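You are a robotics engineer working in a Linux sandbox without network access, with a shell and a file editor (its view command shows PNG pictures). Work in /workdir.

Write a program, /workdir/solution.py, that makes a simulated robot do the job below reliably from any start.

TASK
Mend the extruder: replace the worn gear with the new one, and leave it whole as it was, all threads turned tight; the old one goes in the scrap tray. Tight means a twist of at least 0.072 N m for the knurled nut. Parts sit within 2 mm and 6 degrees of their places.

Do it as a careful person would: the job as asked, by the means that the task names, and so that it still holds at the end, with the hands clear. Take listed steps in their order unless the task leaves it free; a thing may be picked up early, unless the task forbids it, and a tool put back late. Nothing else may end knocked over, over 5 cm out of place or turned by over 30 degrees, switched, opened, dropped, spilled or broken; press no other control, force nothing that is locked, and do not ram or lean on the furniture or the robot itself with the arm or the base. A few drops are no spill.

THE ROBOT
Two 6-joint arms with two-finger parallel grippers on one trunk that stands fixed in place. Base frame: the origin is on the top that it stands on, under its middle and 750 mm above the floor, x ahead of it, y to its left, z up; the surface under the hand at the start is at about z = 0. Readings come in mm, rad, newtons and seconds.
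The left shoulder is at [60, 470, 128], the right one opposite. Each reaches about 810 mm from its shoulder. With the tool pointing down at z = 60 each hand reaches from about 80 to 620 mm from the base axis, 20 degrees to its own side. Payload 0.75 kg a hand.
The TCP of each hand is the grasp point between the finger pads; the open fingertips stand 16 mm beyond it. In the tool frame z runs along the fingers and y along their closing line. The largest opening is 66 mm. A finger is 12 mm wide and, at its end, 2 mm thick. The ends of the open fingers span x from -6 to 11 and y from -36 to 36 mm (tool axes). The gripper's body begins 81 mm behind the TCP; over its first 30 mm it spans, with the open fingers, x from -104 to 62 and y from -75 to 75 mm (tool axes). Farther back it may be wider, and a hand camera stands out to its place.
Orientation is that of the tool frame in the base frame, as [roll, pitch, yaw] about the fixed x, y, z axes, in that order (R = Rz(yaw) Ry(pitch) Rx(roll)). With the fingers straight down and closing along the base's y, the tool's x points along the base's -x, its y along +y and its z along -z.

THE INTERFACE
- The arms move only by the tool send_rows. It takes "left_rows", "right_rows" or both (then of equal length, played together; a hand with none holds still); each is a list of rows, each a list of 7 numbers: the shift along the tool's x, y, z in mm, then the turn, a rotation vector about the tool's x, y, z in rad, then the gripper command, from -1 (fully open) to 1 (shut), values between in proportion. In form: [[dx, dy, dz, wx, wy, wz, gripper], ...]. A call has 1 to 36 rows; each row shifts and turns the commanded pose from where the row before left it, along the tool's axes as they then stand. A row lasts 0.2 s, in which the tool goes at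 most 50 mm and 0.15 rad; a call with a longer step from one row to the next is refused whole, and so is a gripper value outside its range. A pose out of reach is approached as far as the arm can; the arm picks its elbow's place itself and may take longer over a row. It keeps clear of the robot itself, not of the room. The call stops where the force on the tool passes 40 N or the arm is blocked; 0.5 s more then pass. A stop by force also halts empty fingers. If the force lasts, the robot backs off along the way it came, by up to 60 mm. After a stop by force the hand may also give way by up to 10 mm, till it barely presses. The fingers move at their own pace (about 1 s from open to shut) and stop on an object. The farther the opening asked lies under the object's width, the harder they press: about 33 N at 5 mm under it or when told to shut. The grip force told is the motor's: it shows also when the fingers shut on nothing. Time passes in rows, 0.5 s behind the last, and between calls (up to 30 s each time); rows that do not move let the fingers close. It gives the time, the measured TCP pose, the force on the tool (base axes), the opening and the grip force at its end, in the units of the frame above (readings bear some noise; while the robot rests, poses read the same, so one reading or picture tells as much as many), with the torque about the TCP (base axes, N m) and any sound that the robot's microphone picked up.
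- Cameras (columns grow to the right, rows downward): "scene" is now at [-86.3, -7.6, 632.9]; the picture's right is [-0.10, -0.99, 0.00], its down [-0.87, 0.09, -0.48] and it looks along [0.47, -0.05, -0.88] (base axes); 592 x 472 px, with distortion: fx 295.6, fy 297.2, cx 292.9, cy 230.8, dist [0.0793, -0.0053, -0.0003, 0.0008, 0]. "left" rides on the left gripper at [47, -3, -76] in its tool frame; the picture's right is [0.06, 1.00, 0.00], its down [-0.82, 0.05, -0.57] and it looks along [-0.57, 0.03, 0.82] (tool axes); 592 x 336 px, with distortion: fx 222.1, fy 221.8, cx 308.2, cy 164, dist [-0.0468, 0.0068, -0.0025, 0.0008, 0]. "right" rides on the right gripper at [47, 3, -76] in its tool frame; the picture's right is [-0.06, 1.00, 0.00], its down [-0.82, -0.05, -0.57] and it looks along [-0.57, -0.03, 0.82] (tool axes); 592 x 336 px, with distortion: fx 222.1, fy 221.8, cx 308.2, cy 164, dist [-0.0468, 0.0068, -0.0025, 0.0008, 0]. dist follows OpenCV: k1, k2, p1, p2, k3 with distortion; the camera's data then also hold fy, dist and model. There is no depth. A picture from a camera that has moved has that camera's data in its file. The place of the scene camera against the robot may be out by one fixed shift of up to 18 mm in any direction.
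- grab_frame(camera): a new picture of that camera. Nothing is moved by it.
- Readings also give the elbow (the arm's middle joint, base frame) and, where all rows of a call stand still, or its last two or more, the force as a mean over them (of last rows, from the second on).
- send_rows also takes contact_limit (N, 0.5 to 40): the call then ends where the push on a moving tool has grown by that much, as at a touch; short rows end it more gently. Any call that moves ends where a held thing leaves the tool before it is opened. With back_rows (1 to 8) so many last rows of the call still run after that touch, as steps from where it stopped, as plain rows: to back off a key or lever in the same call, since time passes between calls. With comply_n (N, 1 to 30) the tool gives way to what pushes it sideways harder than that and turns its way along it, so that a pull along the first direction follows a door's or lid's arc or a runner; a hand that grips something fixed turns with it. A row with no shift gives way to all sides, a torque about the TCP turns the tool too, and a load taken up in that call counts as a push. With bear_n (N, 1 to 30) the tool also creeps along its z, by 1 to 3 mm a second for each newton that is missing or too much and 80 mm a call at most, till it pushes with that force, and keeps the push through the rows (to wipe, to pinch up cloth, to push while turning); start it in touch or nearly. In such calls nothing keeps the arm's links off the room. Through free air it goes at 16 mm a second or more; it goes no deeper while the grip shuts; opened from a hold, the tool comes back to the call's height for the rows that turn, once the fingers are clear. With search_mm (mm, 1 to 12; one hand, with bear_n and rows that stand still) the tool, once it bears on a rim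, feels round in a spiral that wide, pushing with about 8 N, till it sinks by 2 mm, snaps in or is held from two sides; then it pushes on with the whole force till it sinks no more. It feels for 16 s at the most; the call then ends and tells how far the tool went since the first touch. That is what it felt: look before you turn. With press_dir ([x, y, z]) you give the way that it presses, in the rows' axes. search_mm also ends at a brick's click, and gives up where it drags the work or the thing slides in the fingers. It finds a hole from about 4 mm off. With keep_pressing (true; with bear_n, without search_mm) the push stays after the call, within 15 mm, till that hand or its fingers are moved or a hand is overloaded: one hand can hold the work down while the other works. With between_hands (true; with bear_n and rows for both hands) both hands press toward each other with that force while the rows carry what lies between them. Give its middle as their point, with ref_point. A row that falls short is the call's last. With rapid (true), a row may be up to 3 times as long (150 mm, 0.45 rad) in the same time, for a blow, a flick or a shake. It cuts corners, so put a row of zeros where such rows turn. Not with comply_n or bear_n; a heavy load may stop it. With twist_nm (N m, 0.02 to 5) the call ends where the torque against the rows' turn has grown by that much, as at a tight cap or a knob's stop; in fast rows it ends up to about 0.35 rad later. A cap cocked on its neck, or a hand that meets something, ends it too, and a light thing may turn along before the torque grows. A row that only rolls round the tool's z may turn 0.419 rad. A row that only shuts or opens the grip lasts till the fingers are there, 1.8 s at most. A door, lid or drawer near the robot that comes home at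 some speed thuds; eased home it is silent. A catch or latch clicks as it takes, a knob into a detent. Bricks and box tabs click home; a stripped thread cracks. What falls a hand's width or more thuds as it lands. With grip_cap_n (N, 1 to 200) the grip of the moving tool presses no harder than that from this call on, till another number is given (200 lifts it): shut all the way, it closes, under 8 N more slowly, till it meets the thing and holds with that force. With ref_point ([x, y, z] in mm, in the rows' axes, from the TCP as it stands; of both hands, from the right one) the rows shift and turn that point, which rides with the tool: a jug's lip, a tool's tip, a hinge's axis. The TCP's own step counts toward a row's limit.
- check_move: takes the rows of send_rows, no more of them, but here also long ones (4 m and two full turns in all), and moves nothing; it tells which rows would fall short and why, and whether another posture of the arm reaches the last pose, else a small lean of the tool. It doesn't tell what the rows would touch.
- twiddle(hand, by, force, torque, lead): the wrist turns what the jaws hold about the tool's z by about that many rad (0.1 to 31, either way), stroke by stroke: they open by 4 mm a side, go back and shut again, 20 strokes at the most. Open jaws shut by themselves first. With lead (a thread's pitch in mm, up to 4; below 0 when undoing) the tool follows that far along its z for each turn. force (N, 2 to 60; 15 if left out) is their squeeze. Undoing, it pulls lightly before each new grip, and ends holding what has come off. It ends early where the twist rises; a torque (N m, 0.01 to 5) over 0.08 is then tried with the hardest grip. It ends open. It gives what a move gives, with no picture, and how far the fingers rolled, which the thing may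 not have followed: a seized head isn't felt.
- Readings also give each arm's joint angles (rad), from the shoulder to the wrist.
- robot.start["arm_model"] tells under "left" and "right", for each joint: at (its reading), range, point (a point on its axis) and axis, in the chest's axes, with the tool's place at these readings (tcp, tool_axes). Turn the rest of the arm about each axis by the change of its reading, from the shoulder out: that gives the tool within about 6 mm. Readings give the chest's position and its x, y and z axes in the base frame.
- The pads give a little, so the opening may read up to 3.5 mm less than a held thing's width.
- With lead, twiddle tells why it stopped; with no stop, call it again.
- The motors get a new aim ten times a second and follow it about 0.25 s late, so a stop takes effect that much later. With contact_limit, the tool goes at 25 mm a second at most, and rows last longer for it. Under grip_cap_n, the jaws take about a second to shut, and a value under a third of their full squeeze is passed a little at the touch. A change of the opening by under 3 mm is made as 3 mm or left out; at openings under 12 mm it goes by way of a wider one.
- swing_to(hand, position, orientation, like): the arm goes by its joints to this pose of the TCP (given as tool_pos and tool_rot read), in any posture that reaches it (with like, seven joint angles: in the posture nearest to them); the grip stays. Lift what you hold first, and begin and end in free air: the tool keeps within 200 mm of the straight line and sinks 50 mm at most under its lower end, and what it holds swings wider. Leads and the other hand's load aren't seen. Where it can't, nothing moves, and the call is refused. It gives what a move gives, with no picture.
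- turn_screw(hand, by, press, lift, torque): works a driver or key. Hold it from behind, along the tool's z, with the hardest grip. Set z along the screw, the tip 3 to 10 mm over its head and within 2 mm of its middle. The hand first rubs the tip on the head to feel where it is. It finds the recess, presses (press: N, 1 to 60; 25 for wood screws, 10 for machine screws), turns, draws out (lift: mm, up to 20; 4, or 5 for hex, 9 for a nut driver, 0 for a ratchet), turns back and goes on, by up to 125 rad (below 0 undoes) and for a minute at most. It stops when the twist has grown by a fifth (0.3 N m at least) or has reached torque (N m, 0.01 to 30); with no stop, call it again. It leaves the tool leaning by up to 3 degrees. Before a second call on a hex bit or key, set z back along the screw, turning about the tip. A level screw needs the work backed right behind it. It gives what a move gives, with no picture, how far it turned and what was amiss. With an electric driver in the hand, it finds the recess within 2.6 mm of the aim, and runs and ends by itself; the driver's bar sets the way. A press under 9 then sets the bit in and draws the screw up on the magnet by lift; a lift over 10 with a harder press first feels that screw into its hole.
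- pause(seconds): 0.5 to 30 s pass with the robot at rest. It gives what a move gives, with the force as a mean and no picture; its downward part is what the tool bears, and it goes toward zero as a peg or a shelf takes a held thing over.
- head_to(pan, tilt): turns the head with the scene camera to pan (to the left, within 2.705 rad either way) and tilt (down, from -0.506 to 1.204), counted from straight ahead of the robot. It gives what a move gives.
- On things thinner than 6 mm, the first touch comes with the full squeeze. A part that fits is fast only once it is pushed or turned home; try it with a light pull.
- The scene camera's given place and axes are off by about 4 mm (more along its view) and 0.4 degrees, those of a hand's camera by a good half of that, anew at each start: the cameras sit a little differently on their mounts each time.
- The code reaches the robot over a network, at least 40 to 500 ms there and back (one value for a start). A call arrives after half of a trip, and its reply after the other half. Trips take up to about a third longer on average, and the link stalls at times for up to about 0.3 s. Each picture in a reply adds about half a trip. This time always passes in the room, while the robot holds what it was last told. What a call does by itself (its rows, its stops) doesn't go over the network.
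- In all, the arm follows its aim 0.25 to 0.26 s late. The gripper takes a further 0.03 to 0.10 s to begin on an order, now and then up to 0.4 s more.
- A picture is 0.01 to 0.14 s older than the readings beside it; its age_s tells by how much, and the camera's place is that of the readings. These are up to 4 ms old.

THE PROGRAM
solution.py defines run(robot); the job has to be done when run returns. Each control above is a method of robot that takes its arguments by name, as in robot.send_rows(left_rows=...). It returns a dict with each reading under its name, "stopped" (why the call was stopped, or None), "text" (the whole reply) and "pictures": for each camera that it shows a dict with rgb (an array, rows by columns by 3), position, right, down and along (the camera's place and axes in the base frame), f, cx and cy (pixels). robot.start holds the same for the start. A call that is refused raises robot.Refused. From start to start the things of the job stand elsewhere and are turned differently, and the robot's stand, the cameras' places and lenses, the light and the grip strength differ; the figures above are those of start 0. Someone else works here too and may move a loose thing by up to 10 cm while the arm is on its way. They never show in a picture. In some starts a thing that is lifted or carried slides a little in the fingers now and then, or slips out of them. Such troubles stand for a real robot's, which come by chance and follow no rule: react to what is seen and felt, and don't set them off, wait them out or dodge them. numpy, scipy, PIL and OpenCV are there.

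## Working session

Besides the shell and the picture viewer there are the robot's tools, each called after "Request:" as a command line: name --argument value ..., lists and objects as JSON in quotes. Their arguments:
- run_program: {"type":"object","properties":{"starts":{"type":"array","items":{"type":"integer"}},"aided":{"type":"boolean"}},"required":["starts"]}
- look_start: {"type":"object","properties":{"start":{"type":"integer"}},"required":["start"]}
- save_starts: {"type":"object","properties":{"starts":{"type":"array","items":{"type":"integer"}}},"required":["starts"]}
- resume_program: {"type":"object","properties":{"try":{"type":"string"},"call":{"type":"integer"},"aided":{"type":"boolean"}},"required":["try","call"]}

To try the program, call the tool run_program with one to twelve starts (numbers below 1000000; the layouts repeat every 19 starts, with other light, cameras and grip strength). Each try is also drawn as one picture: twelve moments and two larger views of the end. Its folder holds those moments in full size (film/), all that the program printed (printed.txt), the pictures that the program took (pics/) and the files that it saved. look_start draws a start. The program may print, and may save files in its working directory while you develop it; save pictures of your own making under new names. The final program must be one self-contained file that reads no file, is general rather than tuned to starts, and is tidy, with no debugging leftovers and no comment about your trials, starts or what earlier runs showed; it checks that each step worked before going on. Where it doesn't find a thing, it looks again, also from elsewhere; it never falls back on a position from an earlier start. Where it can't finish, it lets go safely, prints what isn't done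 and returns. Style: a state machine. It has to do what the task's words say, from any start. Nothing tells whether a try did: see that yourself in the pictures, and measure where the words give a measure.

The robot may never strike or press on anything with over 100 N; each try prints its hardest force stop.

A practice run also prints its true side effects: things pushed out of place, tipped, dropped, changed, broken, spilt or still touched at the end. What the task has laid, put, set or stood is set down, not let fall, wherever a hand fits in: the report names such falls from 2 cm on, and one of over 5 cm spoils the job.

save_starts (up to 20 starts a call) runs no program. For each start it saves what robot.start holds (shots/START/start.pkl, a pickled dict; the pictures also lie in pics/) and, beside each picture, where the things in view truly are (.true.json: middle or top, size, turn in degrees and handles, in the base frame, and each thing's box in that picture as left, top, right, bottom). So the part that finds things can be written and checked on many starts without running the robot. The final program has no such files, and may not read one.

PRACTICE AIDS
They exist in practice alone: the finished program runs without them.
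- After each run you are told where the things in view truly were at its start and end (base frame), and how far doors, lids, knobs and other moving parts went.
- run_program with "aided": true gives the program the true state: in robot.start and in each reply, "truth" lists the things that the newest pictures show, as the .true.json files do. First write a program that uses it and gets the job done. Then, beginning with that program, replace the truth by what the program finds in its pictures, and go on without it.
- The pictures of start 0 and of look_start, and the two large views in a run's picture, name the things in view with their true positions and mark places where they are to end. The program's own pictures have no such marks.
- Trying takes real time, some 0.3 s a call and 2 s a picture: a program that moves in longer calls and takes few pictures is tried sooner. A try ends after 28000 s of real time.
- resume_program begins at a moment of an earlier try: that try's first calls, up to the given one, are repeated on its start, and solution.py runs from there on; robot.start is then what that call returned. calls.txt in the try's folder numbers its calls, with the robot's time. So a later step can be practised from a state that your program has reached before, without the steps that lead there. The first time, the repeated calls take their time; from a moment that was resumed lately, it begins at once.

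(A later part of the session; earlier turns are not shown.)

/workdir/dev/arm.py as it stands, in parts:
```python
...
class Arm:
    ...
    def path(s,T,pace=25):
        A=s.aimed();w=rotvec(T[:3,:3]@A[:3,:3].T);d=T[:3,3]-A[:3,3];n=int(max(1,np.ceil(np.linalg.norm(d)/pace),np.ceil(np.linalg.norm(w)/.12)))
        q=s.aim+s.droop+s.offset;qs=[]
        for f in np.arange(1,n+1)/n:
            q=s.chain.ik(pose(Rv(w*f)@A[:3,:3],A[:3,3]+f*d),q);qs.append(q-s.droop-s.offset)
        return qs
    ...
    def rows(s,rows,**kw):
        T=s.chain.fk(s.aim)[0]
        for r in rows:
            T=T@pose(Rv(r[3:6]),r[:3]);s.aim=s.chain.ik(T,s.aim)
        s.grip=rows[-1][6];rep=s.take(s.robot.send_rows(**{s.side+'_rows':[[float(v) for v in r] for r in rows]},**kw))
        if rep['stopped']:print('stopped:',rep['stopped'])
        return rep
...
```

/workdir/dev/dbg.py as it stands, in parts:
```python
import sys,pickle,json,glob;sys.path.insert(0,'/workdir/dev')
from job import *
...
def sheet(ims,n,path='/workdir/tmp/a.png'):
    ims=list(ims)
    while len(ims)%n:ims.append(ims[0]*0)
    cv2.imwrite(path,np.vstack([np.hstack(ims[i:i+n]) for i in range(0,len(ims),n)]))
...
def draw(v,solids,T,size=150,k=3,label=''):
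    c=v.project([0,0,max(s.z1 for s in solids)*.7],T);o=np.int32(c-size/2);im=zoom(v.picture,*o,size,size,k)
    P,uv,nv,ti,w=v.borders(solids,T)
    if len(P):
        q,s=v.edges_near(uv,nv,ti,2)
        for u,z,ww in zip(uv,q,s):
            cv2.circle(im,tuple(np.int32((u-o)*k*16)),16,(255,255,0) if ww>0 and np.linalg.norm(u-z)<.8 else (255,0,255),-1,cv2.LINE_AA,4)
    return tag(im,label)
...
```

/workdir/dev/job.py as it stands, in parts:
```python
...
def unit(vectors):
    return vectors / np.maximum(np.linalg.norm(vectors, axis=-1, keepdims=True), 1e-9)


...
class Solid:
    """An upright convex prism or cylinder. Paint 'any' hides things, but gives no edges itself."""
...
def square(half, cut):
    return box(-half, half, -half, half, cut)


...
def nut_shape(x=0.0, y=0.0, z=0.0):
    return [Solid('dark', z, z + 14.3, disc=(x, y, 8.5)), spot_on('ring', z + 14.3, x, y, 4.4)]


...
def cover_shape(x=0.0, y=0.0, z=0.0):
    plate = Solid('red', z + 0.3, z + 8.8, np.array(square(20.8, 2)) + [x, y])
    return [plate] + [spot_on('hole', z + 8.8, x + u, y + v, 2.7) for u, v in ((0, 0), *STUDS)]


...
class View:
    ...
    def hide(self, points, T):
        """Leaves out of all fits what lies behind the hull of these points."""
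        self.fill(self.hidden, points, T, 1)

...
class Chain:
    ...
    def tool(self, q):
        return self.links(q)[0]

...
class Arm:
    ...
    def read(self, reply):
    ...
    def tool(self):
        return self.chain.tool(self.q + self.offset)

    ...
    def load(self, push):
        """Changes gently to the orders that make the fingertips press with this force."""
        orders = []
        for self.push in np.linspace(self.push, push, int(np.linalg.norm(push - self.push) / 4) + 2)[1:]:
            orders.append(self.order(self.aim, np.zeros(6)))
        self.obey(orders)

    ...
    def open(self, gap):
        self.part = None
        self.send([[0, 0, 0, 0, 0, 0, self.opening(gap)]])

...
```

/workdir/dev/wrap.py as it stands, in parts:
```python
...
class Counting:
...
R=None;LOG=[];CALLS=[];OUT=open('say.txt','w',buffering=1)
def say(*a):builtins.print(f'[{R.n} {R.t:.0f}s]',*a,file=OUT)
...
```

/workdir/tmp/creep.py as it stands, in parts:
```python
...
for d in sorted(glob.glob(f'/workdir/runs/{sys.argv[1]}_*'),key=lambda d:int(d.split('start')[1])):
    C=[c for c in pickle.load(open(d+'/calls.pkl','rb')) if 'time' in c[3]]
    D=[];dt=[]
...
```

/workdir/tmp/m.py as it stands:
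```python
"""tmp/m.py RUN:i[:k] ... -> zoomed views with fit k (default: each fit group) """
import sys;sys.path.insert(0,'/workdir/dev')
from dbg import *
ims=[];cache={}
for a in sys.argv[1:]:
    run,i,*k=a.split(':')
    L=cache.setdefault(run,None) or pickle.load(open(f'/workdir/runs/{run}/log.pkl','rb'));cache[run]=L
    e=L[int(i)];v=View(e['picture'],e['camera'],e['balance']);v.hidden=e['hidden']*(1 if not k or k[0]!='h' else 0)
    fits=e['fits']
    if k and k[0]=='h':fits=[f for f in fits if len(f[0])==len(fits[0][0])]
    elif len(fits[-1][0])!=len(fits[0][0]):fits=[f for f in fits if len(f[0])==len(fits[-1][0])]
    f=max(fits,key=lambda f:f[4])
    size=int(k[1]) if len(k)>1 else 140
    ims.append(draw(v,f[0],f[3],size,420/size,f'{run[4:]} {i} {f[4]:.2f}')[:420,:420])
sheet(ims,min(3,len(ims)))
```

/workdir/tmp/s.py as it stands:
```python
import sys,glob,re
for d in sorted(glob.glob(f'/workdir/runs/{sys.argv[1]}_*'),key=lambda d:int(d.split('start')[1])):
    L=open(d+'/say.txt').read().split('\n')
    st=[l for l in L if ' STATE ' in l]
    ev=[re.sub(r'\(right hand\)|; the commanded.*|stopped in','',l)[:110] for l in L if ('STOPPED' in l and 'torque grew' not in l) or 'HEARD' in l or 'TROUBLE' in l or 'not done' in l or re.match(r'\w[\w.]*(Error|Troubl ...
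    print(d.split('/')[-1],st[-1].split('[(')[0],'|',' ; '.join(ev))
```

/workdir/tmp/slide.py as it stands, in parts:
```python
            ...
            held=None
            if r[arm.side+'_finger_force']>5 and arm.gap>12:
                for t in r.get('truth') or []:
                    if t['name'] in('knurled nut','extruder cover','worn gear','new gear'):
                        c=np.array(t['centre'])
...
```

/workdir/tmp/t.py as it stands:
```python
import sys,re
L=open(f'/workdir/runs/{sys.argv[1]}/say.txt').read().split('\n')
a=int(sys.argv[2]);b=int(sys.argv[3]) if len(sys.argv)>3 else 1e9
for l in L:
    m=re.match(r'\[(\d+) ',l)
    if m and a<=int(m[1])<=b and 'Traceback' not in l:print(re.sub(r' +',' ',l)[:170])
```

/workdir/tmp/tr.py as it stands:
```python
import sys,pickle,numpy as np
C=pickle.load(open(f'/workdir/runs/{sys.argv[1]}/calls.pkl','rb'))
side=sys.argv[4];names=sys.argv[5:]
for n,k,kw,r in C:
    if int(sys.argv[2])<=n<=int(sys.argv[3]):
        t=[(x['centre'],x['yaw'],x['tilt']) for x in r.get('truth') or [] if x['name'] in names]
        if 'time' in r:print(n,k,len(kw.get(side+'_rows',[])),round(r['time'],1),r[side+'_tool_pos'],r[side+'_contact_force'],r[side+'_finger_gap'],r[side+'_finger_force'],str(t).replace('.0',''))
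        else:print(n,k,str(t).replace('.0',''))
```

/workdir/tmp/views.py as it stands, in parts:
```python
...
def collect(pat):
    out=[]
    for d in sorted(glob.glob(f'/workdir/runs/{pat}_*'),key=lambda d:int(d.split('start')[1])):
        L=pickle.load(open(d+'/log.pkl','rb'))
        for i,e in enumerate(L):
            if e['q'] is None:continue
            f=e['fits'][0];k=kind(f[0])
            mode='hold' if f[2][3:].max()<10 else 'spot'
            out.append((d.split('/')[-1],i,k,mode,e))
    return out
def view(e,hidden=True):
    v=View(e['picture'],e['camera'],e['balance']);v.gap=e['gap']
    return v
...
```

View /workdir/tmp/a.png

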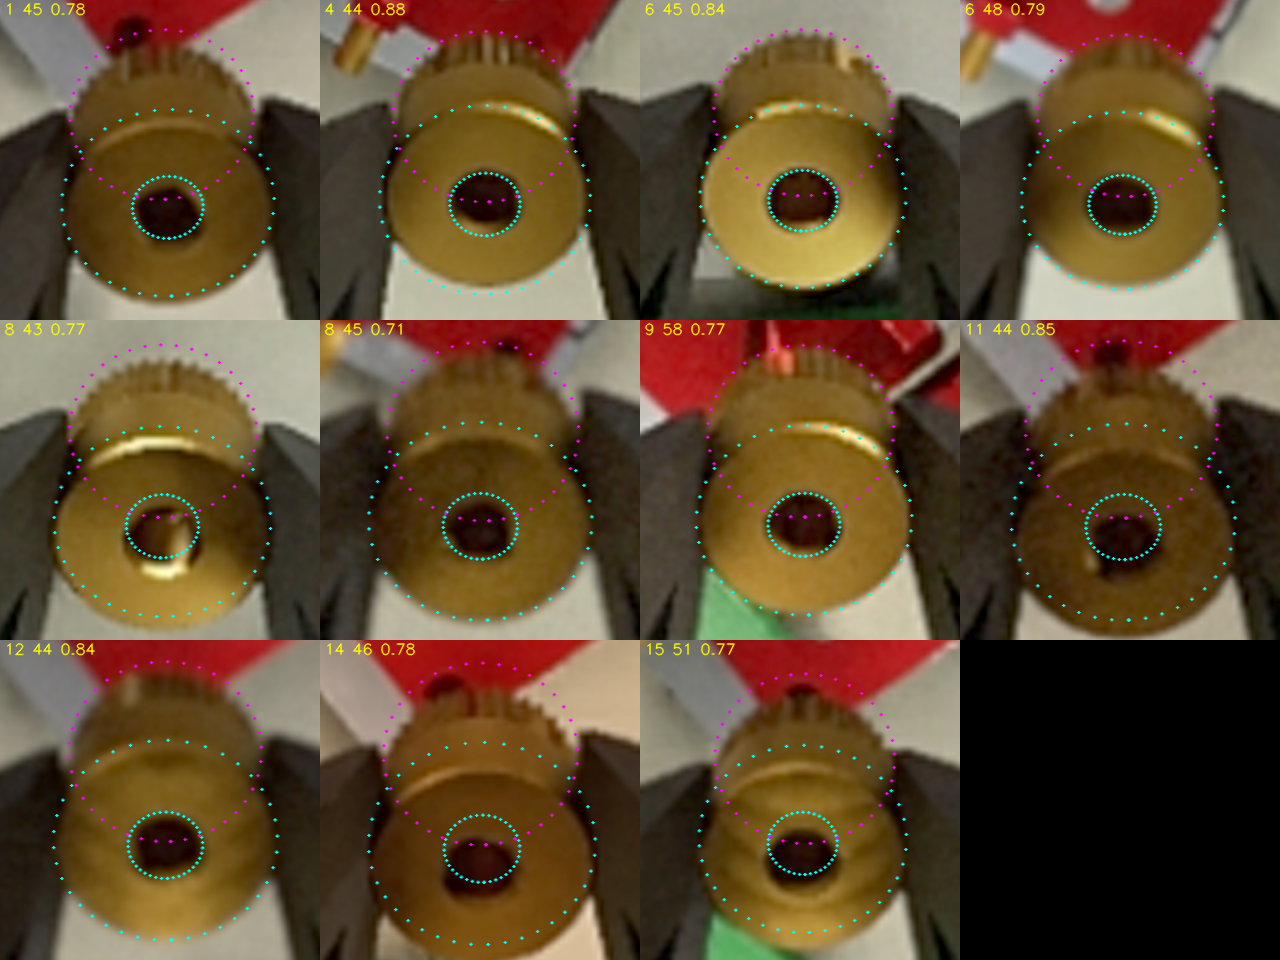

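```bash
cd /workdir; cat > tmp/dz.py <<'EOF'
import sys;sys.path.insert(0,'/workdir/dev')
from dbg import *
for a in sys.argv[1:]:
    run,n0,side=a.split(':');d='/workdir/runs/'+run
    C=pickle.load(open(d+'/calls.pkl','rb'))
    j=pickle.load(open(sorted(glob.glob(d+'/ck_*'),key=lambda f:int(f.split('ck_')[1].split('_')[0]))[-1],'rb'));arm=j.right if side=='r' else j.left
    s=a+' '
    for n,k,kw,r in C:
        if n<int(n0) or 'time' not in r:continue
        arm.read(r);T=arm.tool()
        if r[arm.side+'_finger_force']<5:break
        t=min((t for t in r['truth'] if t['name'] in('knurled nut','extruder cover','worn gear','new gear')),key=lambda t:np.linalg.norm(np.array(t['centre'])-T[:3,3]+[0,0,13]))
        s+=f"{n}:z{t['centre'][2]:.0f},d{T[2,3]-t['centre'][2]:.1f},t{t['tilt']} "
    print(s);print([re.sub(' +',' ',l.strip()) for l in open(d+'/say.txt') if ' hold ' in l and int(n0)<=int(l[1:].split()[0])<=n]) if (re:=__import__('re')) else 0
EOF
python3 tmp/dz.py 036_start4:442:r 036_start4:376:r 036_start8:362:l 036_start15:286:r 036_start9:501:r
```

```text
036_start4:442:r 442:z9,d11.6,t0 443:z32,d11.8,t0 444:z122,d16.3,t3 445:z122,d16.2,t4 447:z104,d16.2,t0 448:z101,d16.3,t0 449:z101,d16.3,t1 450:z101,d16.5,t1 452:z97,d16.8,t1 453:z97,d16.6,t0 454:z97,d16.5,t0 455:z96,d16.5,t0 456:z95,d16.6,t0 457:z94,d16.9,t0 458:z94,d16.5,t0 459:z92,d17.3,t0 460:z92,d16.1,t0 461:z91,d16.9,t0 462:z89,d17.0,t0 463:z87,d17.0,t0 464:z85,d16.3,t0 465:z83,d16.4,t0 466:z82,d16.2,t0 467:z79,d16.6,t0 468:z78,d16.1,t0 469:z78,d16.0,t1 470:z78,d16.0,t1 471:z80,d16.1,t3 472:z80,d16.1,t3 473:z80,d16.2,t3 
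['[446 736s] hold v48 0.79 [ 2.32 0.21 20.53] [ 2.71 2.52 89.72]', '[451 742s] hold v49 0.74 [ 2.37 0.23 20.39] [ 2.92 2.66 89.58]']
036_start4:376:r 376:z13,d14.4,t0 377:z41,d15.0,t1 378:z130,d17.3,t1 379:z130,d17.1,t1 381:z100,d17.0,t1 382:z97,d16.7,t2 383:z97,d16.1,t2 384:z97,d16.4,t2 385:z97,d16.5,t2 387:z92,d17.0,t2 388:z91,d16.6,t2 389:z91,d16.4,t2 390:z90,d16.9,t2 391:z89,d17.0,t2 392:z88,d16.5,t2 393:z88,d16.3,t2 394:z87,d16.1,t2 395:z86,d16.1,t2 396:z84,d16.3,t2 397:z83,d16.4,t2 398:z80,d17.2,t2 399:z79,d16.2,t2 400:z77,d16.3,t2 401:z74,d17.2,t2 402:z73,d16.4,t2 403:z71,d16.5,t1 404:z69,d16.1,t1 405:z67,d16.3,t1 406:z65,d16.1,t1 407:z64,d16.9,t1 408:z64,d17.0,t1 
['[380 646s] hold v44 0.88 [ 1.59 0.12 25.42] [ 0.1 -2.1 -0. ]', '[386 653s] hold v45 0.87 [ 1.69 0.18 25.25] [ 0.12 -2.04 -0. ]']
036_start8:362:l 362:z13,d15.1,t0 363:z38,d14.8,t0 364:z36,d17.6,t0 365:z35,d17.5,t0 367:z12,d16.8,t3 368:z9,d17.5,t3 369:z9,d17.5,t3 370:z9,d17.5,t3 
['[366 585s] hold v43 0.78 [ 1.61 0.05 23.16] [-0.02 -2.55 -0. ]']
036_start15:286:r 286:z78,d12.0,t0 287:z78,d12.0,t0 288:z79,d11.9,t1 289:z79,d11.9,t0 290:z79,d12.5,t0 291:z80,d12.7,t0 292:z82,d12.9,t1 293:z84,d12.3,t1 294:z87,d12.4,t1 295:z89,d12.8,t0 296:z91,d12.7,t0 297:z96,d12.6,t1 298:z98,d12.8,t1 299:z123,d12.1,t1 300:z30,d15.4,t3 301:z28,d16.0,t3 303:z10,d15.9,t2 304:z10,d15.8,t1 305:z9,d16.1,t2 306:z7,d15.9,t2 307:z6,d15.0,t2 308:z5,d14.8,t0 309:z5,d15.0,t0 
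['[302 382s] hold v42 0.78 [ 1.6 0.04 20.26] [ 1.09 0.66 90.01]']
036_start9:501:r 501:z13,d14.0,t0 502:z40,d13.8,t1 503:z130,d14.3,t1 504:z129,d15.3,t1 506:z129,d14.5,t1 507:z129,d14.7,t1 509:z102,d14.4,t9 510:z101,d13.7,t10 511:z101,d13.8,t10 512:z101,d13.8,t10 514:z94,d14.3,t0 515:z93,d14.4,t0 516:z93,d14.9,t0 517:z92,d14.2,t0 518:z90,d15.0,t0 519:z90,d14.8,t0 520:z89,d14.7,t0 521:z88,d14.5,t0 522:z88,d14.1,t0 523:z87,d14.2,t0 524:z85,d14.5,t0 525:z84,d14.1,t0 526:z81,d14.7,t0 527:z80,d14.1,t0 528:z77,d14.9,t0 529:z76,d14.2,t0 530:z74,d14.7,t0 531:z72,d14.4,t0 532:z70,d14.5,t0 533:z69,d14.1,t0 534:z66,d14.8,t0 535:z65,d14.4,t0 536:z64,d15.1,t0 537:z64,d15.0,t0 538:z65,d14.2,t0 
['[505 860s] hold v58 0.8 [ 1.68 -0.01 23.38] [ 0.21 -0.98 -0. ]', '[508 864s] hold v59 0.85 [-2.91 -0.02 26.46] [ 0.21 -10.13 0.04]', '[513 871s] hold v60 0.84 [ 1.25 0.01 24.62] [ 0.25 -0.11 0. ]']
```

```bash
cd /workdir/tmp; cat > h2.py <<'EOF'
from hold_eval import *
D=pickle.load(open('holdD.pkl','rb'))
ims=[]
for k,sh,size in (('cover',cover_shape(),130),('nut',nut_shape(),65)):
    for d in [d for n,d in enumerate(D) if d['k']==k and d['g']==n][:4]:
        v=view(d['e'])
        for side in (1,-1):v.hide((FINGER_HULL+[0,v.gap/2,0])*[1,side,1],d['tool'])
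        axes=np.abs(d['H'][:3,:3].T).round();sp=np.r_[axes@HOLD_SPREAD[:3],axes@HOLD_SPREAD[3:]]
        T,s=v.fit(sh,d['tool']@d['H'],sp)
        ims.append(draw(v,sh,T,size,325/size,f"{d['run']} {s:.2f}"))
sheet(ims,4)
EOF
python3 h2.py
```

```text
(no output)
```

View /workdir/tmp/a.png

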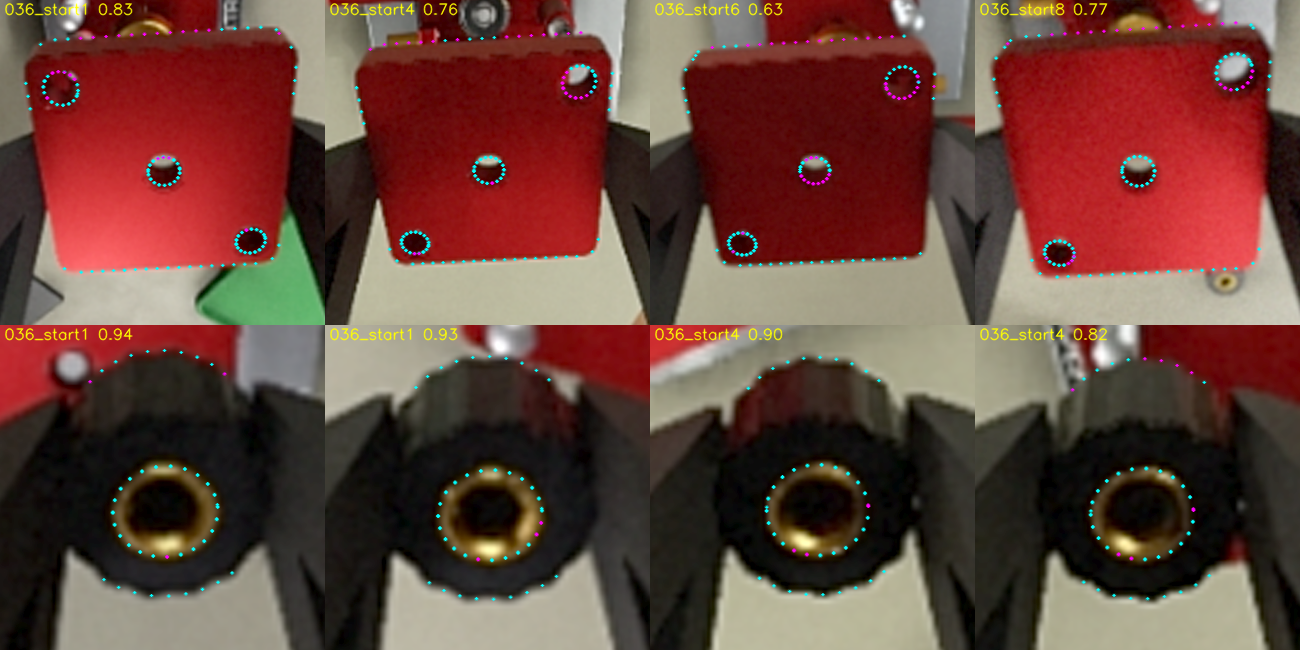

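```bash
cd /workdir/tmp; cat > h3.py <<'EOF'
from hold_eval import *
D=pickle.load(open('holdD.pkl','rb'))
D=[d for d in D if not (d['run']=='036_start4' or (d['run']=='036_start8' and d['i']==43))]
job.TINTS['bore']=unit(np.array([-1.,-1,-1]))
def spot(p,z,x,y,r,w=1):return Solid(p,z-.1,z+.05,disc=(x,y,r),weight=w)
S=HOLD_SPREAD
for r,z0,wall,hr,hp in ((8.87,.5,'sheen',2.7,'hole'),(8.87,.5,None,2.7,'hole'),(8.7,.5,None,2.7,'hole'),(8.7,1,None,2.7,'bore'),(8.8,1,None,2.6,'bore'),(8.8,1.5,None,2.7,'bore'),(8.8,0,None,2.7,'bore'),(8.8,1,'sheen',2.7,'bore')):
    ev(D,'new',[Solid('brass',z0,18,disc=(0,0,r),wall=wall),spot(hp,18,0,0,hr)],S,tag=f'{r} {z0} {wall} {hr} {hp}')
for r,rr,h in ((8.5,4.4,14.3),(8.6,4.4,14.3),(8.6,4.55,14.3),(8.65,4.55,14),(8.7,4.6,14.2)):
    ev(D,'nut',[Solid('dark',0,h,disc=(0,0,r)),spot('ring',h,0,0,rr)],S,tag=f'{r} {rr} {h}')
for half,w,z0,z1 in ((20.8,1,.3,8.8),(20.8,.3,.3,8.8),(20.8,0,.3,8.8),(20.9,.2,.3,8.8),(21,.2,0,8.8),(20.9,.2,.6,8.8)):
    ev(D,'cover',[Solid('red',z0,z1,square(half,2))]+[spot('hole',z1,u,v,2.7,w) for u,v in ((0,0),*STUDS)],S,tag=f'{half} {w} {z0}')
for p,wall,r,z0,b in (('grey',None,8.87,.5,0),('grey',None,8.87,.5,1),('metal',None,8.87,.5,1),('metal',None,8.8,1.5,1),('metal','sheen',8.8,1,1),('metal',None,8.8,0,1)):
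    ev(D,'worn',[Solid(p,z0,18,disc=(0,0,r),wall=wall)]+[spot('bore',18,0,0,2.7)]*b,S,tag=f'{p} {wall} {r} {z0} {b}')
EOF
python3 h3.py 2>/dev/null | sed 's/repeat.*//'
```

```text
8.87 0.5 sheen 2.7 hole new 19 mean [-0.9  -0.04  0.08 -1.19  0.79] sd [0.73 0.07 0.84 0.72 0.04] min share 0.71 
8.87 0.5 None 2.7 hole new 19 mean [-0.69 -0.04 -0.04 -0.66  0.75] sd [0.83 0.08 0.98 0.95 0.08] min share 0.60 
8.7 0.5 None 2.7 hole new 19 mean [-0.38 -0.03 -0.8  -0.83  0.75] sd [0.78 0.07 0.98 0.78 0.08] min share 0.63 
8.7 1 None 2.7 bore new 19 mean [-0.03  0.01 -1.43 -1.23  0.7 ] sd [0.81 0.1  1.1  0.77 0.12] min share 0.47 
8.8 1 None 2.6 bore new 19 mean [-0.06  0.   -1.37 -1.44  0.67] sd [0.82 0.07 0.98 0.9  0.13] min share 0.43 
8.8 1.5 None 2.7 bore new 19 mean [-0.09 -0.01 -1.1  -0.92  0.71] sd [0.81 0.1  1.07 0.77 0.12] min share 0.48 
8.8 0 None 2.7 bore new 19 mean [-0.41 -0.01 -0.81 -1.43  0.7 ] sd [0.9  0.1  1.13 1.1  0.12] min share 0.45 
8.8 1 sheen 2.7 bore new 19 mean [-0.32  0.   -0.96 -1.47  0.76] sd [0.75 0.08 0.92 0.76 0.09] min share 0.55 
8.5 4.4 14.3 nut 18 mean [-0.67  0.05  0.87  0.13  0.95] sd [0.23 0.11 0.48 0.5  0.03] min share 0.87 
8.6 4.4 14.3 nut 18 mean [-0.88  0.04  1.22  0.01  0.95] sd [0.24 0.12 0.45 0.51 0.03] min share 0.88 
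8.6 4.55 14.3 nut 18 mean [-1.3   0.01  2.24  0.83  0.93] sd [0.22 0.12 0.45 0.49 0.05] min share 0.82 
8.65 4.55 14 nut 18 mean [-1.28  0.01  1.99  1.03  0.94] sd [0.21 0.12 0.44 0.48 0.04] min share 0.84 
8.7 4.6 14.2 nut 18 mean [-1.59 -0.01  2.77  1.1   0.93] sd [0.23 0.13 0.41 0.47 0.06] min share 0.78 
20.8 1 0.3 cover 10 mean [ 0.18  0.08 -0.26 -1.19  0.73] sd [0.27 0.06 0.5  0.64 0.08] min share 0.63 
20.8 0.3 0.3 cover 10 mean [ 0.13  0.05 -0.28 -1.01  0.72] sd [0.25 0.04 0.49 0.68 0.06] min share 0.61 
20.8 0 0.3 cover 10 mean [ 0.07  0.05 -0.32 -0.38  0.75] sd [0.24 0.06 0.5  0.58 0.03] min share 0.71 
20.9 0.2 0.3 cover 10 mean [-0.07  0.04  0.08 -0.89  0.72] sd [0.27 0.05 0.5  0.6  0.05] min share 0.64 
21 0.2 0 cover 10 mean [-0.31  0.03  0.49 -0.8   0.71] sd [0.26 0.05 0.48 0.6  0.05] min share 0.64 
20.9 0.2 0.6 cover 10 mean [-0.04  0.04  0.04 -0.92  0.73] sd [0.28 0.05 0.52 0.57 0.05] min share 0.65 
grey None 8.87 0.5 0 worn 8 mean [-0.78  0.1   0.62 -0.74  0.78] sd [0.84 0.09 1.71 1.54 0.22] min share 0.38 
grey None 8.87 0.5 1 worn 8 mean [ 0.38  0.03 -1.23 -1.07  0.75] sd [0.72 0.12 1.44 2.25 0.14] min share 0.59 
metal None 8.87 0.5 1 worn 8 mean [-0.44  0.05 -0.54 -2.55  0.81] sd [0.69 0.15 1.14 1.67 0.08] min share 0.68 
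metal None 8.8 1.5 1 worn 8 mean [ 0.13  0.04 -1.29 -1.98  0.83] sd [0.91 0.15 1.29 1.67 0.06] min share 0.75 
metal sheen 8.8 1 1 worn 8 mean [-0.19  0.03 -0.65 -1.63  0.78] sd [0.72 0.18 1.13 1.27 0.1 ] min share 0.62 
metal None 8.8 0 1 worn 8 mean [-0.09  0.04 -1.08 -2.36  0.82] sd [0.61 0.15 1.21 1.86 0.07] min share 0.72 
```

```bash
cd /workdir; python3 tmp/t.py 036_start9 385 452 | grep -v settle | cut -c1-150; python3 tmp/tr.py 036_start9 415 448 right 'worn gear' extruder | grep -E "^(415|416|430|431|446|447|448) "; for s in 1 3 4 6 8 11 12 14 15; do python3 - <<EOF
import pickle
C=pickle.load(open('runs/036_start$s/calls.pkl','rb'))
i=[k for k,c in enumerate(C) if c[3].get('heard')=='pop'][0]
print($s,'rapid' if C[i][2].get('rapid') else 'slow',[c[3]['right_contact_force'][2] for c in C[i-3:i+1] if 'time' in c[3]],'snap',[[c[3]['right_contact_force'][2] for c in C[k-1:k+1]] for k,c in enumerate(C) if c[3].get('heard')=='snap'])
EOF
done; python3 tmp/t.py 036_start9 545 562 | cut -c1-100
```

```text
[385 663s] find v49 0.99 at [ 75.44 -145.55 0.76] -0.3 moved [0.02 0.31 0.87]
[388 669s] glide 0 True lag [-0.26 -0.15 -0.71] z 79.6 Fz []
[389 671s] shut 16.8
[390 672s] glide 1 True lag [-0.25 -0.16 -2.01] z 79.2 Fz [-16.5]
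[391 673s] glide 1 True lag [-0.16 -0.15 -2.91] z 79.3 Fz [-18.6]
[392 674s] glide 1 True lag [-0.17 -0.24 -3.9 ] z 79.4 Fz [-18.9]
[393 676s] glide 1 True lag [-0.27 -0.26 -4.8 ] z 79.5 Fz [-19.5]
[394 677s] glide 1 True lag [-0.17 -0.25 -5.7 ] z 79.6 Fz [-19.9]
[395 678s] glide 1 True lag [-0.29 -0.25 -5.79] z 80.5 Fz [-20.2]
[396 679s] glide 1 True lag [-0.29 -0.25 -6.69] z 80.6 Fz [-20.2]
[397 680s] glide 1 True lag [-0.3 -0.35 -7.39] z 80.9 Fz [-20.3]
[398 682s] glide 1 True lag [-0.61 -0.65 -7.78] z 81.5 Fz [-20.2]
[399 683s] glide 1 True lag [-0.53 -0.63 -7.87] z 82.4 Fz [-21.0]
[400 684s] load [0. 0. 0.] at [ 73.62 -147.78 82.59] F [-1.1 1.6 2.2]
[404 689s] find v50 0.98 at [ 75.39 -145.67 0.45] -0.3 moved [-0.14 -0.04 0.55]
[414 703s] glide -6 True lag [ 0.05 -0.06 -0.58] z 73.4 Fz [1.6, 1.2, 1.5, 1.4]
[415 705s] shut 16.8
[416 707s] STOPPED stopped in row 2 (right hand): the held thing left the tool; the commanded pose is now the measured one
[421 713s] find v51 0.98 at [ 75.57 -145.64 0.53] -0.3 moved [0.24 0.01 0.63]
[429 725s] glide -6 True lag [-0.09 0.03 -0.16] z 73.9 Fz [1.9, 1.2, 1.9, 1.8]
[430 726s] shut 16.8
[431 728s] STOPPED stopped in row 2 (right hand): the held thing left the tool; the commanded pose is now the measured one
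[436 735s] find v52 0.97 at [ 78.18 -144.65 0.59] -0.7 moved [2.6 0.88 0.69]
[445 748s] glide -6 True lag [ 0.12 0.16 -0.63] z 73.5 Fz [1.3, 1.6, 1.4, 2.5]
[446 749s] shut 16.8
[447 751s] HEARD pop
[448 753s] load [0. 0. 0.] at [ 110.04 -132.46 81.36] F [ 0. -1. -11.4]
415 send_rows 1 704.8 [76.9, -145.7, 74.3] [-0.4, -0.2, 1.9] 16.8 30.7 [([80, -147, 46], -1, 0), ([80, -147, 63], -1, 0)]
416 send_rows 2 706.7 [75.5, -151.2, 120.3] [-1.2, 0.0, 0.7] 0.0 24.2 [([80, -147, 46], -1, 0), ([80, -147, 63], -1, 0)]
430 send_rows 1 726.5 [76.6, -146.0, 74.6] [-1.5, 0.4, 2.7] 16.8 30.2 [([80, -147, 46], -1, 0), ([80, -147, 63], 0, 0)]
431 send_rows 2 728.3 [77.0, -146.0, 126.1] [-0.2, -0.3, -0.9] 0.0 24.4 [([82, -146, 46], -1, 0), ([82, -146, 63], -1, 0)]
446 send_rows 1 749.4 [79.7, -144.6, 74.7] [-0.8, 1.4, 5.7] 16.8 31.1 [([82, -146, 46], -1, 0), ([82, -146, 63], -1, 0)]
447 send_rows 2 750.7 [77.1, -150.3, 132.1] [0.8, -0.3, 0.1] 16.8 31.3 [([85, -146, 46], 0, 0), ([79, -151, 114], -1, 1)]
448 send_rows 0 753.0 [77.4, -150.6, 129.8] [-0.2, -0.9, 1.5] 16.8 31.6 [([90, -147, 55], 0, 13), ([79, -151, 111], -1, 1)]
1 slow [-0.2, 0.4, -12.5, -4.5] snap [[14.5, 14.7]]
3 slow [-17.6, -18.8, -20.1, -6.0] snap []
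4 slow [2.5, 1.7, 8.5, -4.7] snap [[19.9, 22.6]]
6 slow [-0.2, 0.7, -11.1, -3.6] snap [[21.3, 20.5]]
8 slow [-0.4, -13.4, -14.9, 3.2] snap [[17.6, 20.3]]
11 rapid [1.7, 1.9, 4.3, -1.7] snap []
12 slow [-0.1, 0.4, -16.3, -3.0] snap [[20.7, 19.6]]
14 slow [-0.2, -13.6, -14.9, -7.7] snap []
15 slow [-10.4, -11.7, -13.8, 0.7] snap [[17.7, 20.6]]
[545 916s] find v61 0.72 at [ 91.81 -136.88 0.72] 2.3 moved [ 0.34 -0.08 0.82]
[548 920s] settle 3 [-0.23 -0.28 0.71] [-0.25 0.06 0.12]
[550 924s] glide -8 True lag [-0.33 0.04 -0.4 ] z 93.3 Fz [1.3, 0.9]
[553 928s] glide -10 False lag [-0.29 0.72 1.4 ] z 89.1 Fz [2.1, 2.2, 8.7]
[554 930s] load [ 0 0 -10] at [ 93.44 -133.39 89.12] F [0. 0.7 9.6]
[555 931s] load [ 0 0 -13] at [ 93.44 -133.39 89.12] F [ 0.7 0.9 10.3]
[556 932s] load [ 0 0 -16] at [ 93.44 -133.39 89.12] F [-0.5 -1.1 13.3]
[557 933s] load [ 0 0 -19] at [ 93.44 -133.49 89.02] F [-0.1 -0.1 15.6]
[558 934s] load [ 0 0 -22] at [ 93.44 -133.59 89.02] F [ 0. 1.1 19.4]
[559 936s] load [ 0 0 -25] at [ 93.45 -133.49 88.92] F [-0.3 2.4 21.8]
[560 937s] HEARD snap
[560 937s] load [ 0 0 -28] at [ 93.44 -133.49 88.13] F [-0.6 2.5 23.2]
[561 940s] load [0. 0. 0.] at [ 93.63 -134.39 88.14] F [-0.3 -1. -0.2]
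[562 941s] STATE fit_cover [('extruder', [96.0, -139.0, 46.0], 2.0, 0), ('extruder cover', [137.0, -
```

```bash
cd /workdir; python3 tmp/tr.py 036_start9 413 450 left extruder | grep -E "^(415|416|417|418|430|431|432|446|447|448|449) "; cat > solution.py <<'EOF'
import sys,os;sys.path.insert(0,'/workdir/dev')
import wrap as W
from wrap import *
def run(robot):
    W.R=R=W.Counting(robot,66)
    def show(r):say(r['right_tool_pos'],r['right_joint angles'][6],r['right_contact_force'],r['right_finger_gap'],[(t['centre'],t['yaw'],t['tilt']) for t in r['truth'] if t['name'] in('extruder','knurled nut')])
    g=0.1515
    show(R.send_rows(right_rows=[[0,0,0,0,0,0,g]]))
    for k in range(4):show(R.pause(seconds=1))
    for k in range(14):show(R.send_rows(right_rows=[[0,0,0,0,0,.395,g]]))
EOF
```

```text
415 send_rows 0 704.8 [100.0, -128.6, 69.3] [1.4, -1.3, 21.4] 7.6 31.2 [([80, -147, 46], -1, 0)]
416 send_rows 0 706.7 [99.9, -128.6, 69.4] [0.4, -1.0, -1.0] 7.6 31.0 [([80, -147, 46], -1, 0)]
417 pause 0 708.8 [99.9, -128.6, 69.4] [-0.5, -0.5, -1.1] 7.6 31.2 [([80, -147, 46], -1, 0)]
418 send_rows 0 710.5 [99.9, -128.6, 69.4] [-0.4, 0.1, 0.1] 7.6 31.4 [([80, -147, 46], -1, 0)]
430 send_rows 0 726.5 [100.0, -128.6, 69.4] [-0.3, -1.4, -0.2] 7.6 30.5 [([80, -147, 46], -1, 0)]
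431 send_rows 0 728.3 [101.9, -128.4, 69.7] [-1.1, -0.8, -1.2] 7.6 31.3 [([82, -146, 46], -1, 0)]
432 pause 0 730.3 [101.9, -128.4, 69.7] [-0.5, 0.2, -0.9] 7.6 31.1 [([82, -146, 46], -1, 0)]
446 send_rows 0 749.4 [102.0, -128.4, 69.7] [-0.2, 0.5, -1.0] 7.6 31.1 [([82, -146, 46], -1, 0)]
447 send_rows 0 750.7 [104.2, -128.2, 70.0] [0.7, 1.1, 0.5] 7.6 31.2 [([85, -146, 46], 0, 0)]
448 send_rows 6 753.0 [107.6, -132.3, 83.8] [0.0, -1.0, -11.4] 7.6 30.9 [([90, -147, 55], 0, 13)]
449 send_rows 1 754.3 [109.9, -136.1, 107.8] [-0.1, -0.8, -2.8] 19.5 0.0 [([96, -139, 46], 2, 0)]
```

Request:
resume_program --try "036_start13" --call 66 --aided true

```text
start 13: the program ran to its end; ended at 125 s after 19 calls; force stops 0; side effects: ex nut1 is still touched; picture: runs/037_start13/film.png
truly, at the start (base frame, mm): extruder middle [73.0, -197.0, 46.0], turned -86.0 degrees; extruder cover middle [73.0, -197.0, 77.0], turned -86.0 degrees; new gear middle [209.0, 26.0, 13.0], turned -98.0 degrees; knurled nut middle [56.0, -183.0, 89.0], turned -86.0 degrees; knurled nut middle [89.0, -212.0, 89.0], turned -86.0 degrees; scrap top [236.0, 191.0, 4.0], turned -101.0 degrees; cell charger test button middle [330.0, 440.0, 25.0], slid to -0.0 (shut 0.0, open 3.0); cell charger middle [400.0, 440.0, 17.0], turned -90.0 degrees; bench power supply volts dial middle [399.0, 272.0, 75.0], turned to 0.0 degrees (shut 0.0, open 180.0); leaflet middle [376.0, -215.0, 169.0], turned -90.0 degrees; reflow hot plate start button middle [252.0, 575.0, 28.0], slid to -0.0 (shut 0.0, open 3.0); bench power supply power switch middle [403.0, 290.0, 28.0], turned to -7.0 degrees (shut -7.0, open 7.0); rough bracket middle [220.0, 520.0, 21.0], turned -90.0 degrees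; pasted board middle [225.0, 400.0, 6.0], turned -86.0 degrees; test fan middle [319.0, 240.0, 42.0], turned to 0.0 degrees (shut 0.0, open 360.0); soldering iron middle [325.0, -440.0, 39.0], turned -90.0 degrees
truly, at the end (base frame, mm): extruder middle [85.0, -178.0, 46.0], turned -74.0 degrees; extruder cover middle [85.0, -178.0, 77.0], turned -74.0 degrees; new gear middle [209.0, 26.0, 13.0], turned -98.0 degrees; knurled nut middle [66.0, -167.0, 89.0], turned -74.0 degrees; knurled nut middle [104.0, -188.0, 90.0], turned -46.0 degrees; scrap top [236.0, 191.0, 4.0], turned -101.0 degrees; battery cell middle [220.0, 325.0, 9.0], turned 0.0 degrees; battery cell middle [210.0, 290.0, 9.0], turned 0.0 degrees; pasted board middle [225.0, 400.0, 6.0], turned -86.0 degrees; test fan middle [319.0, 240.0, 42.0], turned to 0.0 degrees (shut 0.0, open 360.0); spares tray middle [201.0, -28.0, 5.0], turned -98.0 degrees; cell charger test button middle [330.0, 440.0, 25.0], slid to -0.0 (shut 0.0, open 3.0); scrap tray middle [236.0, 191.0, 10.0], turned -101.0 degrees; rough bracket middle [220.0, 520.0, 21.0], turned -90.0 degrees; bench power supply volts dial middle [399.0, 272.0, 75.0], turned to 0.0 degrees (shut 0.0, open 180.0); soldering iron cord middle [306.0, -378.0, 6.0]
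truly, parts that move: cell charger test button slides from 0 (shut) to 3 (open) mm: -0 at the start, -0 to -0 on the way, -0 at the end; bench power supply volts dial turns from 0 (shut) to 180 (open) degrees: 0 at the start, 0 to 0 on the way, 0 at the end; reflow hot plate start button slides from 0 (shut) to 3 (open) mm: -0 at the start, -0 to -0 on the way, -0 at the end; bench power supply power switch turns from -7 (shut) to 7 (open) degrees: -7 at the start, -7 to -7 on the way, -7 at the end; test fan turns from 0 (shut) to 360 (open) degrees: 0 at the start, 0 to 0 on the way, 0 at the end; bench power supply output button slides from 0 (shut) to 3 (open) mm: -0 at the start, -0 to -0 on the way, -0 at the end
```

```bash
cd /workdir; cat runs/037_start13/say.txt | sed 's/\.0//g'; python3 tmp/tr.py 036_start13 57 66 right extruder | cut -c1-120; grep -h "roll -5\|roll -4\|roll -3" runs/036_start*/say.txt | grep "33\.\|32\.\|31\.\|34\." | cut -c1-130 | head -24
```

```text
[67 104s] [82.3, -214.1, 100.2] -2.69 [0.1, 0.6, 1.2] 28.2 [([73, -197, 46], -86, 0), ([56, -183, 89], -86, 0), ([89, -212, 90], -129, 0)]
[68 106s] [82.3, -214.3, 100] -2.69 [-0.4, -0.3, 1.7] 28.2 [([73, -197, 46], -86, 0), ([56, -183, 89], -86, 0), ([89, -212, 90], -129, 0)]
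[69 108s] [82.3, -214.3, 100] -2.69 [-0.1, 0, 3] 28.2 [([73, -197, 46], -86, 0), ([56, -183, 89], -86, 0), ([89, -212, 90], -129, 0)]
[70 109s] [82.3, -214.3, 100] -2.691 [0.7, 0.4, 4.5] 28.2 [([73, -197, 46], -86, 0), ([56, -183, 89], -86, 0), ([89, -212, 90], -129, 0)]
[71 111s] [82.3, -214.3, 100] -2.691 [-0.8, -0.3, 6] 28.2 [([73, -197, 46], -86, 0), ([56, -183, 89], -86, 0), ([89, -212, 90], -129, 0)]
[72 112s] [81.9, -214.3, 99.9] -2.314 [0.1, -0.5, 4.2] 28.2 [([73, -197, 46], -86, 0), ([56, -183, 89], -86, 0), ([89, -212, 90], -129, 0)]
[73 113s] [81.2, -214.1, 100.2] -1.913 [-1, 0.3, 6.3] 28.2 [([73, -197, 46], -86, 0), ([56, -183, 89], -86, 0), ([89, -212, 90], -129, 0)]
[74 114s] [80.8, -213.7, 100.2] -1.518 [-2.5, 0.1, 4.7] 28.2 [([73, -197, 46], -86, 0), ([56, -183, 89], -86, 0), ([89, -212, 90], -129, 0)]
[75 115s] [81.1, -213.9, 100.2] -1.133 [-0.5, 0.6, 2.7] 28.2 [([73, -197, 46], -86, 0), ([56, -183, 89], -86, 0), ([89, -212, 90], -129, 0)]
[76 116s] [82.2, -214.4, 100.1] -0.737 [0, 0.7, 0.5] 28.2 [([73, -197, 46], -86, 0), ([56, -183, 89], -86, 0), ([89, -212, 90], -129, 0)]
[77 117s] [83.1, -218.3, 98.8] -0.342 [1.3, -3.9, 0.3] 28.2 [([73, -197, 46], -86, 0), ([56, -183, 89], -86, 0), ([89, -212, 90], -129, 0)]
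[78 118s] [82.2, -220.1, 98.5] 047 [-0.6, -6, 5.5] 28.2 [([72, -195, 47], -87, 3), ([56, -178, 90], -87, 3), ([88, -207, 92], -130, 3)]
[79 119s] [83.1, -219.5, 98.2] 0.445 [0.7, -3.6, 0.1] 27.9 [([74, -187, 46], -84, 0), ([57, -173, 89], -84, 0), ([91, -200, 90], -128, 0)]
[80 120s] [83.2, -219.8, 98] 0.848 [-0.7, -4.6, 1.8] 27.6 [([77, -184, 46], -81, 1), ([59, -170, 89], -81, 1), ([95, -196, 91], -124, 1)]
[81 121s] [81.7, -219.9, 97.6] 1.237 [-2.7, -5.3, 3.8] 27.3 [([80, -182, 46], -77, 0), ([61, -170, 89], -77, 0), ([99, -194, 90], -119, 0)]
[82 122s] [79.6, -219.9, 98.8] 1.628 [-4, -8.3, 6.8] 26.7 [([83, -179, 47], -79, 3), ([67, -166, 91], -79, 3), ([103, -191, 90], -100, 3)]
[83 123s] [81.4, -218.9, 98.3] 233 [0.8, -3.7, -0.1] 27.9 [([85, -178, 46], -75, 0), ([66, -166, 89], -75, 0), ([104, -189, 90], -93, 0)]
[84 124s] [79.2, -217.2, 98.4] 2.423 [-3.2, -1.8, 2] 27.9 [([85, -177, 46], -75, 1), ([67, -166, 89], -75, 1), ([105, -188, 90], -83, 1)]
[85 125s] [79.1, -216.5, 99.1] 2.819 [-2.2, -3.5, 1.2] 27.6 [([85, -177, 46], -75, 1), ([67, -166, 89], -75, 1), ([105, -188, 90], -49, 1)]
57 grab_frame [([73, -197, 46], -86, 0)]
58 send_rows 1 88.1 [184.4, -331.7, 202.1] [-0.7, -0.7, -1.9] 27.9 0.0 [([73, -197, 46], -86, 0)]
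59 send_rows 20 92.8 [84.2, -210.8, 130.4] [1.1, 0.0, 1.9] 27.9 0.1 [([73, -197, 46], -86, 0)]
60 pause 0 94.2 [84.3, -211.0, 129.6] [1.0, -0.3, 0.6] 27.9 0.1 [([73, -197, 46], -86, 0)]
61 grab_frame [([73, -197, 46], -86, 0)]
62 send_rows 2 95.9 [84.6, -210.4, 117.6] [0.0, 0.6, 0.8] 27.9 0.0 [([73, -197, 46], -86, 0)]
63 send_rows 1 96.9 [82.6, -214.0, 116.2] [0.5, 3.6, 0.5] 27.9 0.0 [([73, -197, 46], -86, 0)]
64 send_rows 3 98.2 [83.1, -214.2, 103.1] [0.5, 0.1, 2.5] 27.9 0.1 [([73, -197, 46], -86, 0)]
65 send_rows 1 99.4 [83.0, -214.2, 102.2] [-1.0, -1.0, 4.3] 16.2 33.5 [([73, -197, 46], -86, 0)]
66 send_rows 14 103.0 [82.7, -214.1, 102.7] [0.4, -3.5, 11.9] 16.2 33.0 [([73, -197, 46], -86, 0)]
[66 89s]  roll -5.53 lag [3.12 0.71 0.9 ] J6 -23.9 M -0.04 F [ 1.9 -0.6 -0.4] gap 16.1 33.3
[154 211s]  roll -5.53 lag [ 0.38 -0.59  0.76] J6 -15.2 M -0.06 F [ 0.4  0.5 -0.2] gap 16.1 33.3
[66 95s]  roll -5.53 lag [ 0.31  0.64 -0.42] J6 -6.2 M -0.06 F [0.  1.8 5.3] gap 16.3 33.0
[152 225s]  roll -5.53 lag [0.19 0.39 1.69] J6 -9.1 M -0.07 F [ 1.3 -1.3 -1.7] gap 16.3 33.4
[66 98s]  roll -5.53 lag [ 0.39 -0.05  0.05] J6 -18.3 M -0.07 F [-1.3 -0.3  4.6] gap 16.0 33.0
[149 227s]  roll -5.53 lag [ 0.3   0.2  -0.32] J6 -11.5 M -0.04 F [-0.6 -2.8  7.2] gap 16.0 32.8
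[66 103s]  roll -5.53 lag [0.16 0.   0.18] J6 -16.2 M -0.04 F [ 0.4 -3.5 11.9] gap 16.2 33.0
[66 93s]  roll -5.53 lag [-0.59 -0.49  0.36] J6 -18.6 M -0.05 F [ 0.9 -0.7  4.1] gap 16.1 32.8
[143 211s]  roll -5.53 lag [0.14 1.73 1.78] J6 -15.9 M -0.06 F [0.4 2.3 0.2] gap 16.1 32.9
[208 258s]  roll -5.53 lag [-0.33  0.31  0.21] J6 -17.2 M -0.09 F [-0.9  1.1  6.9] gap 16.2 33.3
[67 95s]  roll -5.53 lag [ 0.54  0.07 -0.08] J6 -13.4 M -0.02 F [0.3 1.4 6.6] gap 16.1 33.1
[151 221s]  roll -5.53 lag [ 0.09 -0.02 -0.6 ] J6 -14.1 M -0.04 F [ 0.8 -0.6  6.9] gap 16.1 34.0
[208 250s]  roll -5.53 lag [1.13 0.87 0.43] J6 -14.7 M -0.07 F [-2.6 -3.6  1.7] gap 16.4 32.9
[66 113s]  roll -5.53 lag [-0.21 -0.56  0.86] J6 -19.4 M -0.03 F [ 0.3  2.  -0.4] gap 16.4 33.4
[151 261s]  roll -5.53 lag [ 0.01  0.13 -0.43] J6 -23.2 M -0.11 F [-0.4 -0.2  8. ] gap 16.4 33.1
[68 113s]  roll -5.53 lag [0.46 0.66 0.55] J6 -27.1 M -0.05 F [-2.1  0.6 -0.3] gap 16.2 33.0
[147 254s]  roll -5.53 lag [ 0.22 -0.   -0.12] J6 -17.4 M -0.05 F [-1.2 -0.3  7.7] gap 16.4 33.4
[67 109s]  roll -5.53 lag [ 0.17 -0.11 -0.36] J6 -15.6 M -0.07 F [-2.1 -4.4  1.5] gap 16.2 33.1
[156 255s]  roll -5.53 lag [-0.19 -0.01  0.29] J6 -18.9 M -0.06 F [ 1.5  2.1 -0.6] gap 16.2 33.0
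[516 790s]  roll -5.54 lag [-0.68 -0.41  0.41] J6 -31.9 M -0.07 F [-0.6 -0.1 -1. ] gap 27.5 0.0
[65 119s]  roll -5.53 lag [-0.16  0.09  0.01] J6 -22.6 M -0.04 F [-0.3  1.2  7.7] gap 16.5 31.3
```

```bash
cd /workdir
python3 - <<'EOF'
import pickle,numpy as np
np.set_printoptions(precision=1,suppress=True)
for s in (1,4,12):
    C=[c for c in pickle.load(open(f'runs/036_start{s}/calls.pkl','rb')) if 'time' in c[3]]
    for a,b in zip(C,C[1:]):
        if a[3]['stopped']:print(s,a[0],a[3]['stopped'][8:18],np.array(b[3]['right_tool_pos'])-a[3]['right_tool_pos'],a[3]['left_tool_pos'],b[3]['left_tool_pos'][2],[(t['yaw']) for t in a[3]['truth'] if t['name'] in('extruder','knurled nut')])
EOF
```

```text
1 578 in row 14  [0. 0. 0.] [181.9, 338.6, 201.4] 201.4 [-63.0, -72.0, -18.0]
1 589 in row 7 ( [0. 0. 0.] [181.9, 338.6, 201.4] 201.4 [-66.0, -72.0, -36.0]
1 597 in row 3 ( [0. 0. 0.] [181.9, 338.6, 201.4] 201.4 [-66.0, -72.0, -34.0]
1 686 in row 11  [0. 0. 0.] [181.9, 338.6, 201.4] 201.4 [-65.0, 65.0, -32.0]
1 695 in row 4 ( [0.1 0.  0. ] [181.9, 338.6, 201.4] 201.4 [-65.0, 56.0, -32.0]
1 704 in row 3 ( [0. 0. 0.] [181.9, 338.6, 201.4] 201.4 [-65.0, 52.0, -32.0]
4 570 in row 3 ( [0. 0. 0.] [189.2, 339.7, 204.8] 204.8 [-95.0, 109.0, -138.0]
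4 584 in row 12  [0. 0. 0.] [189.2, 339.7, 204.8] 204.8 [-96.0, 109.0, -171.0]
4 592 in row 3 ( [0. 0. 0.] [189.2, 339.7, 204.8] 204.8 [-96.0, 109.0, -176.0]
4 733 in row 3 ( [0. 0. 0.] [189.2, 339.7, 204.8] 204.8 [-93.0, -77.0, -172.0]
4 745 in row 11  [ 0.   0.  -0.1] [189.2, 339.7, 204.8] 204.8 [-97.0, -105.0, -176.0]
4 753 in row 3 ( [0. 0. 0.] [189.2, 339.7, 204.8] 204.8 [-97.0, -107.0, -177.0]
12 584 in row 2 ( [0. 0. 0.] [181.9, 337.1, 203.4] 203.4 [-105.0, -158.0, -39.0]
12 597 in row 6 ( [0.1 0.  0. ] [181.9, 337.1, 203.4] 203.4 [-105.0, -158.0, -53.0]
12 606 in row 3 ( [0.  0.1 0. ] [181.9, 337.1, 203.4] 203.4 [-105.0, -158.0, -56.0]
12 692 in row 12  [0.  0.  0.1] [181.9, 337.1, 203.4] 203.4 [-100.0, 43.0, -50.0]
12 701 in row 8 ( [0. 0. 0.] [181.9, 337.1, 203.4] 203.4 [-100.0, 23.0, -50.0]
12 710 in row 3 ( [ 0.   0.  -0.1] [181.9, 337.1, 203.4] 203.4 [-103.0, 17.0, -54.0]
```

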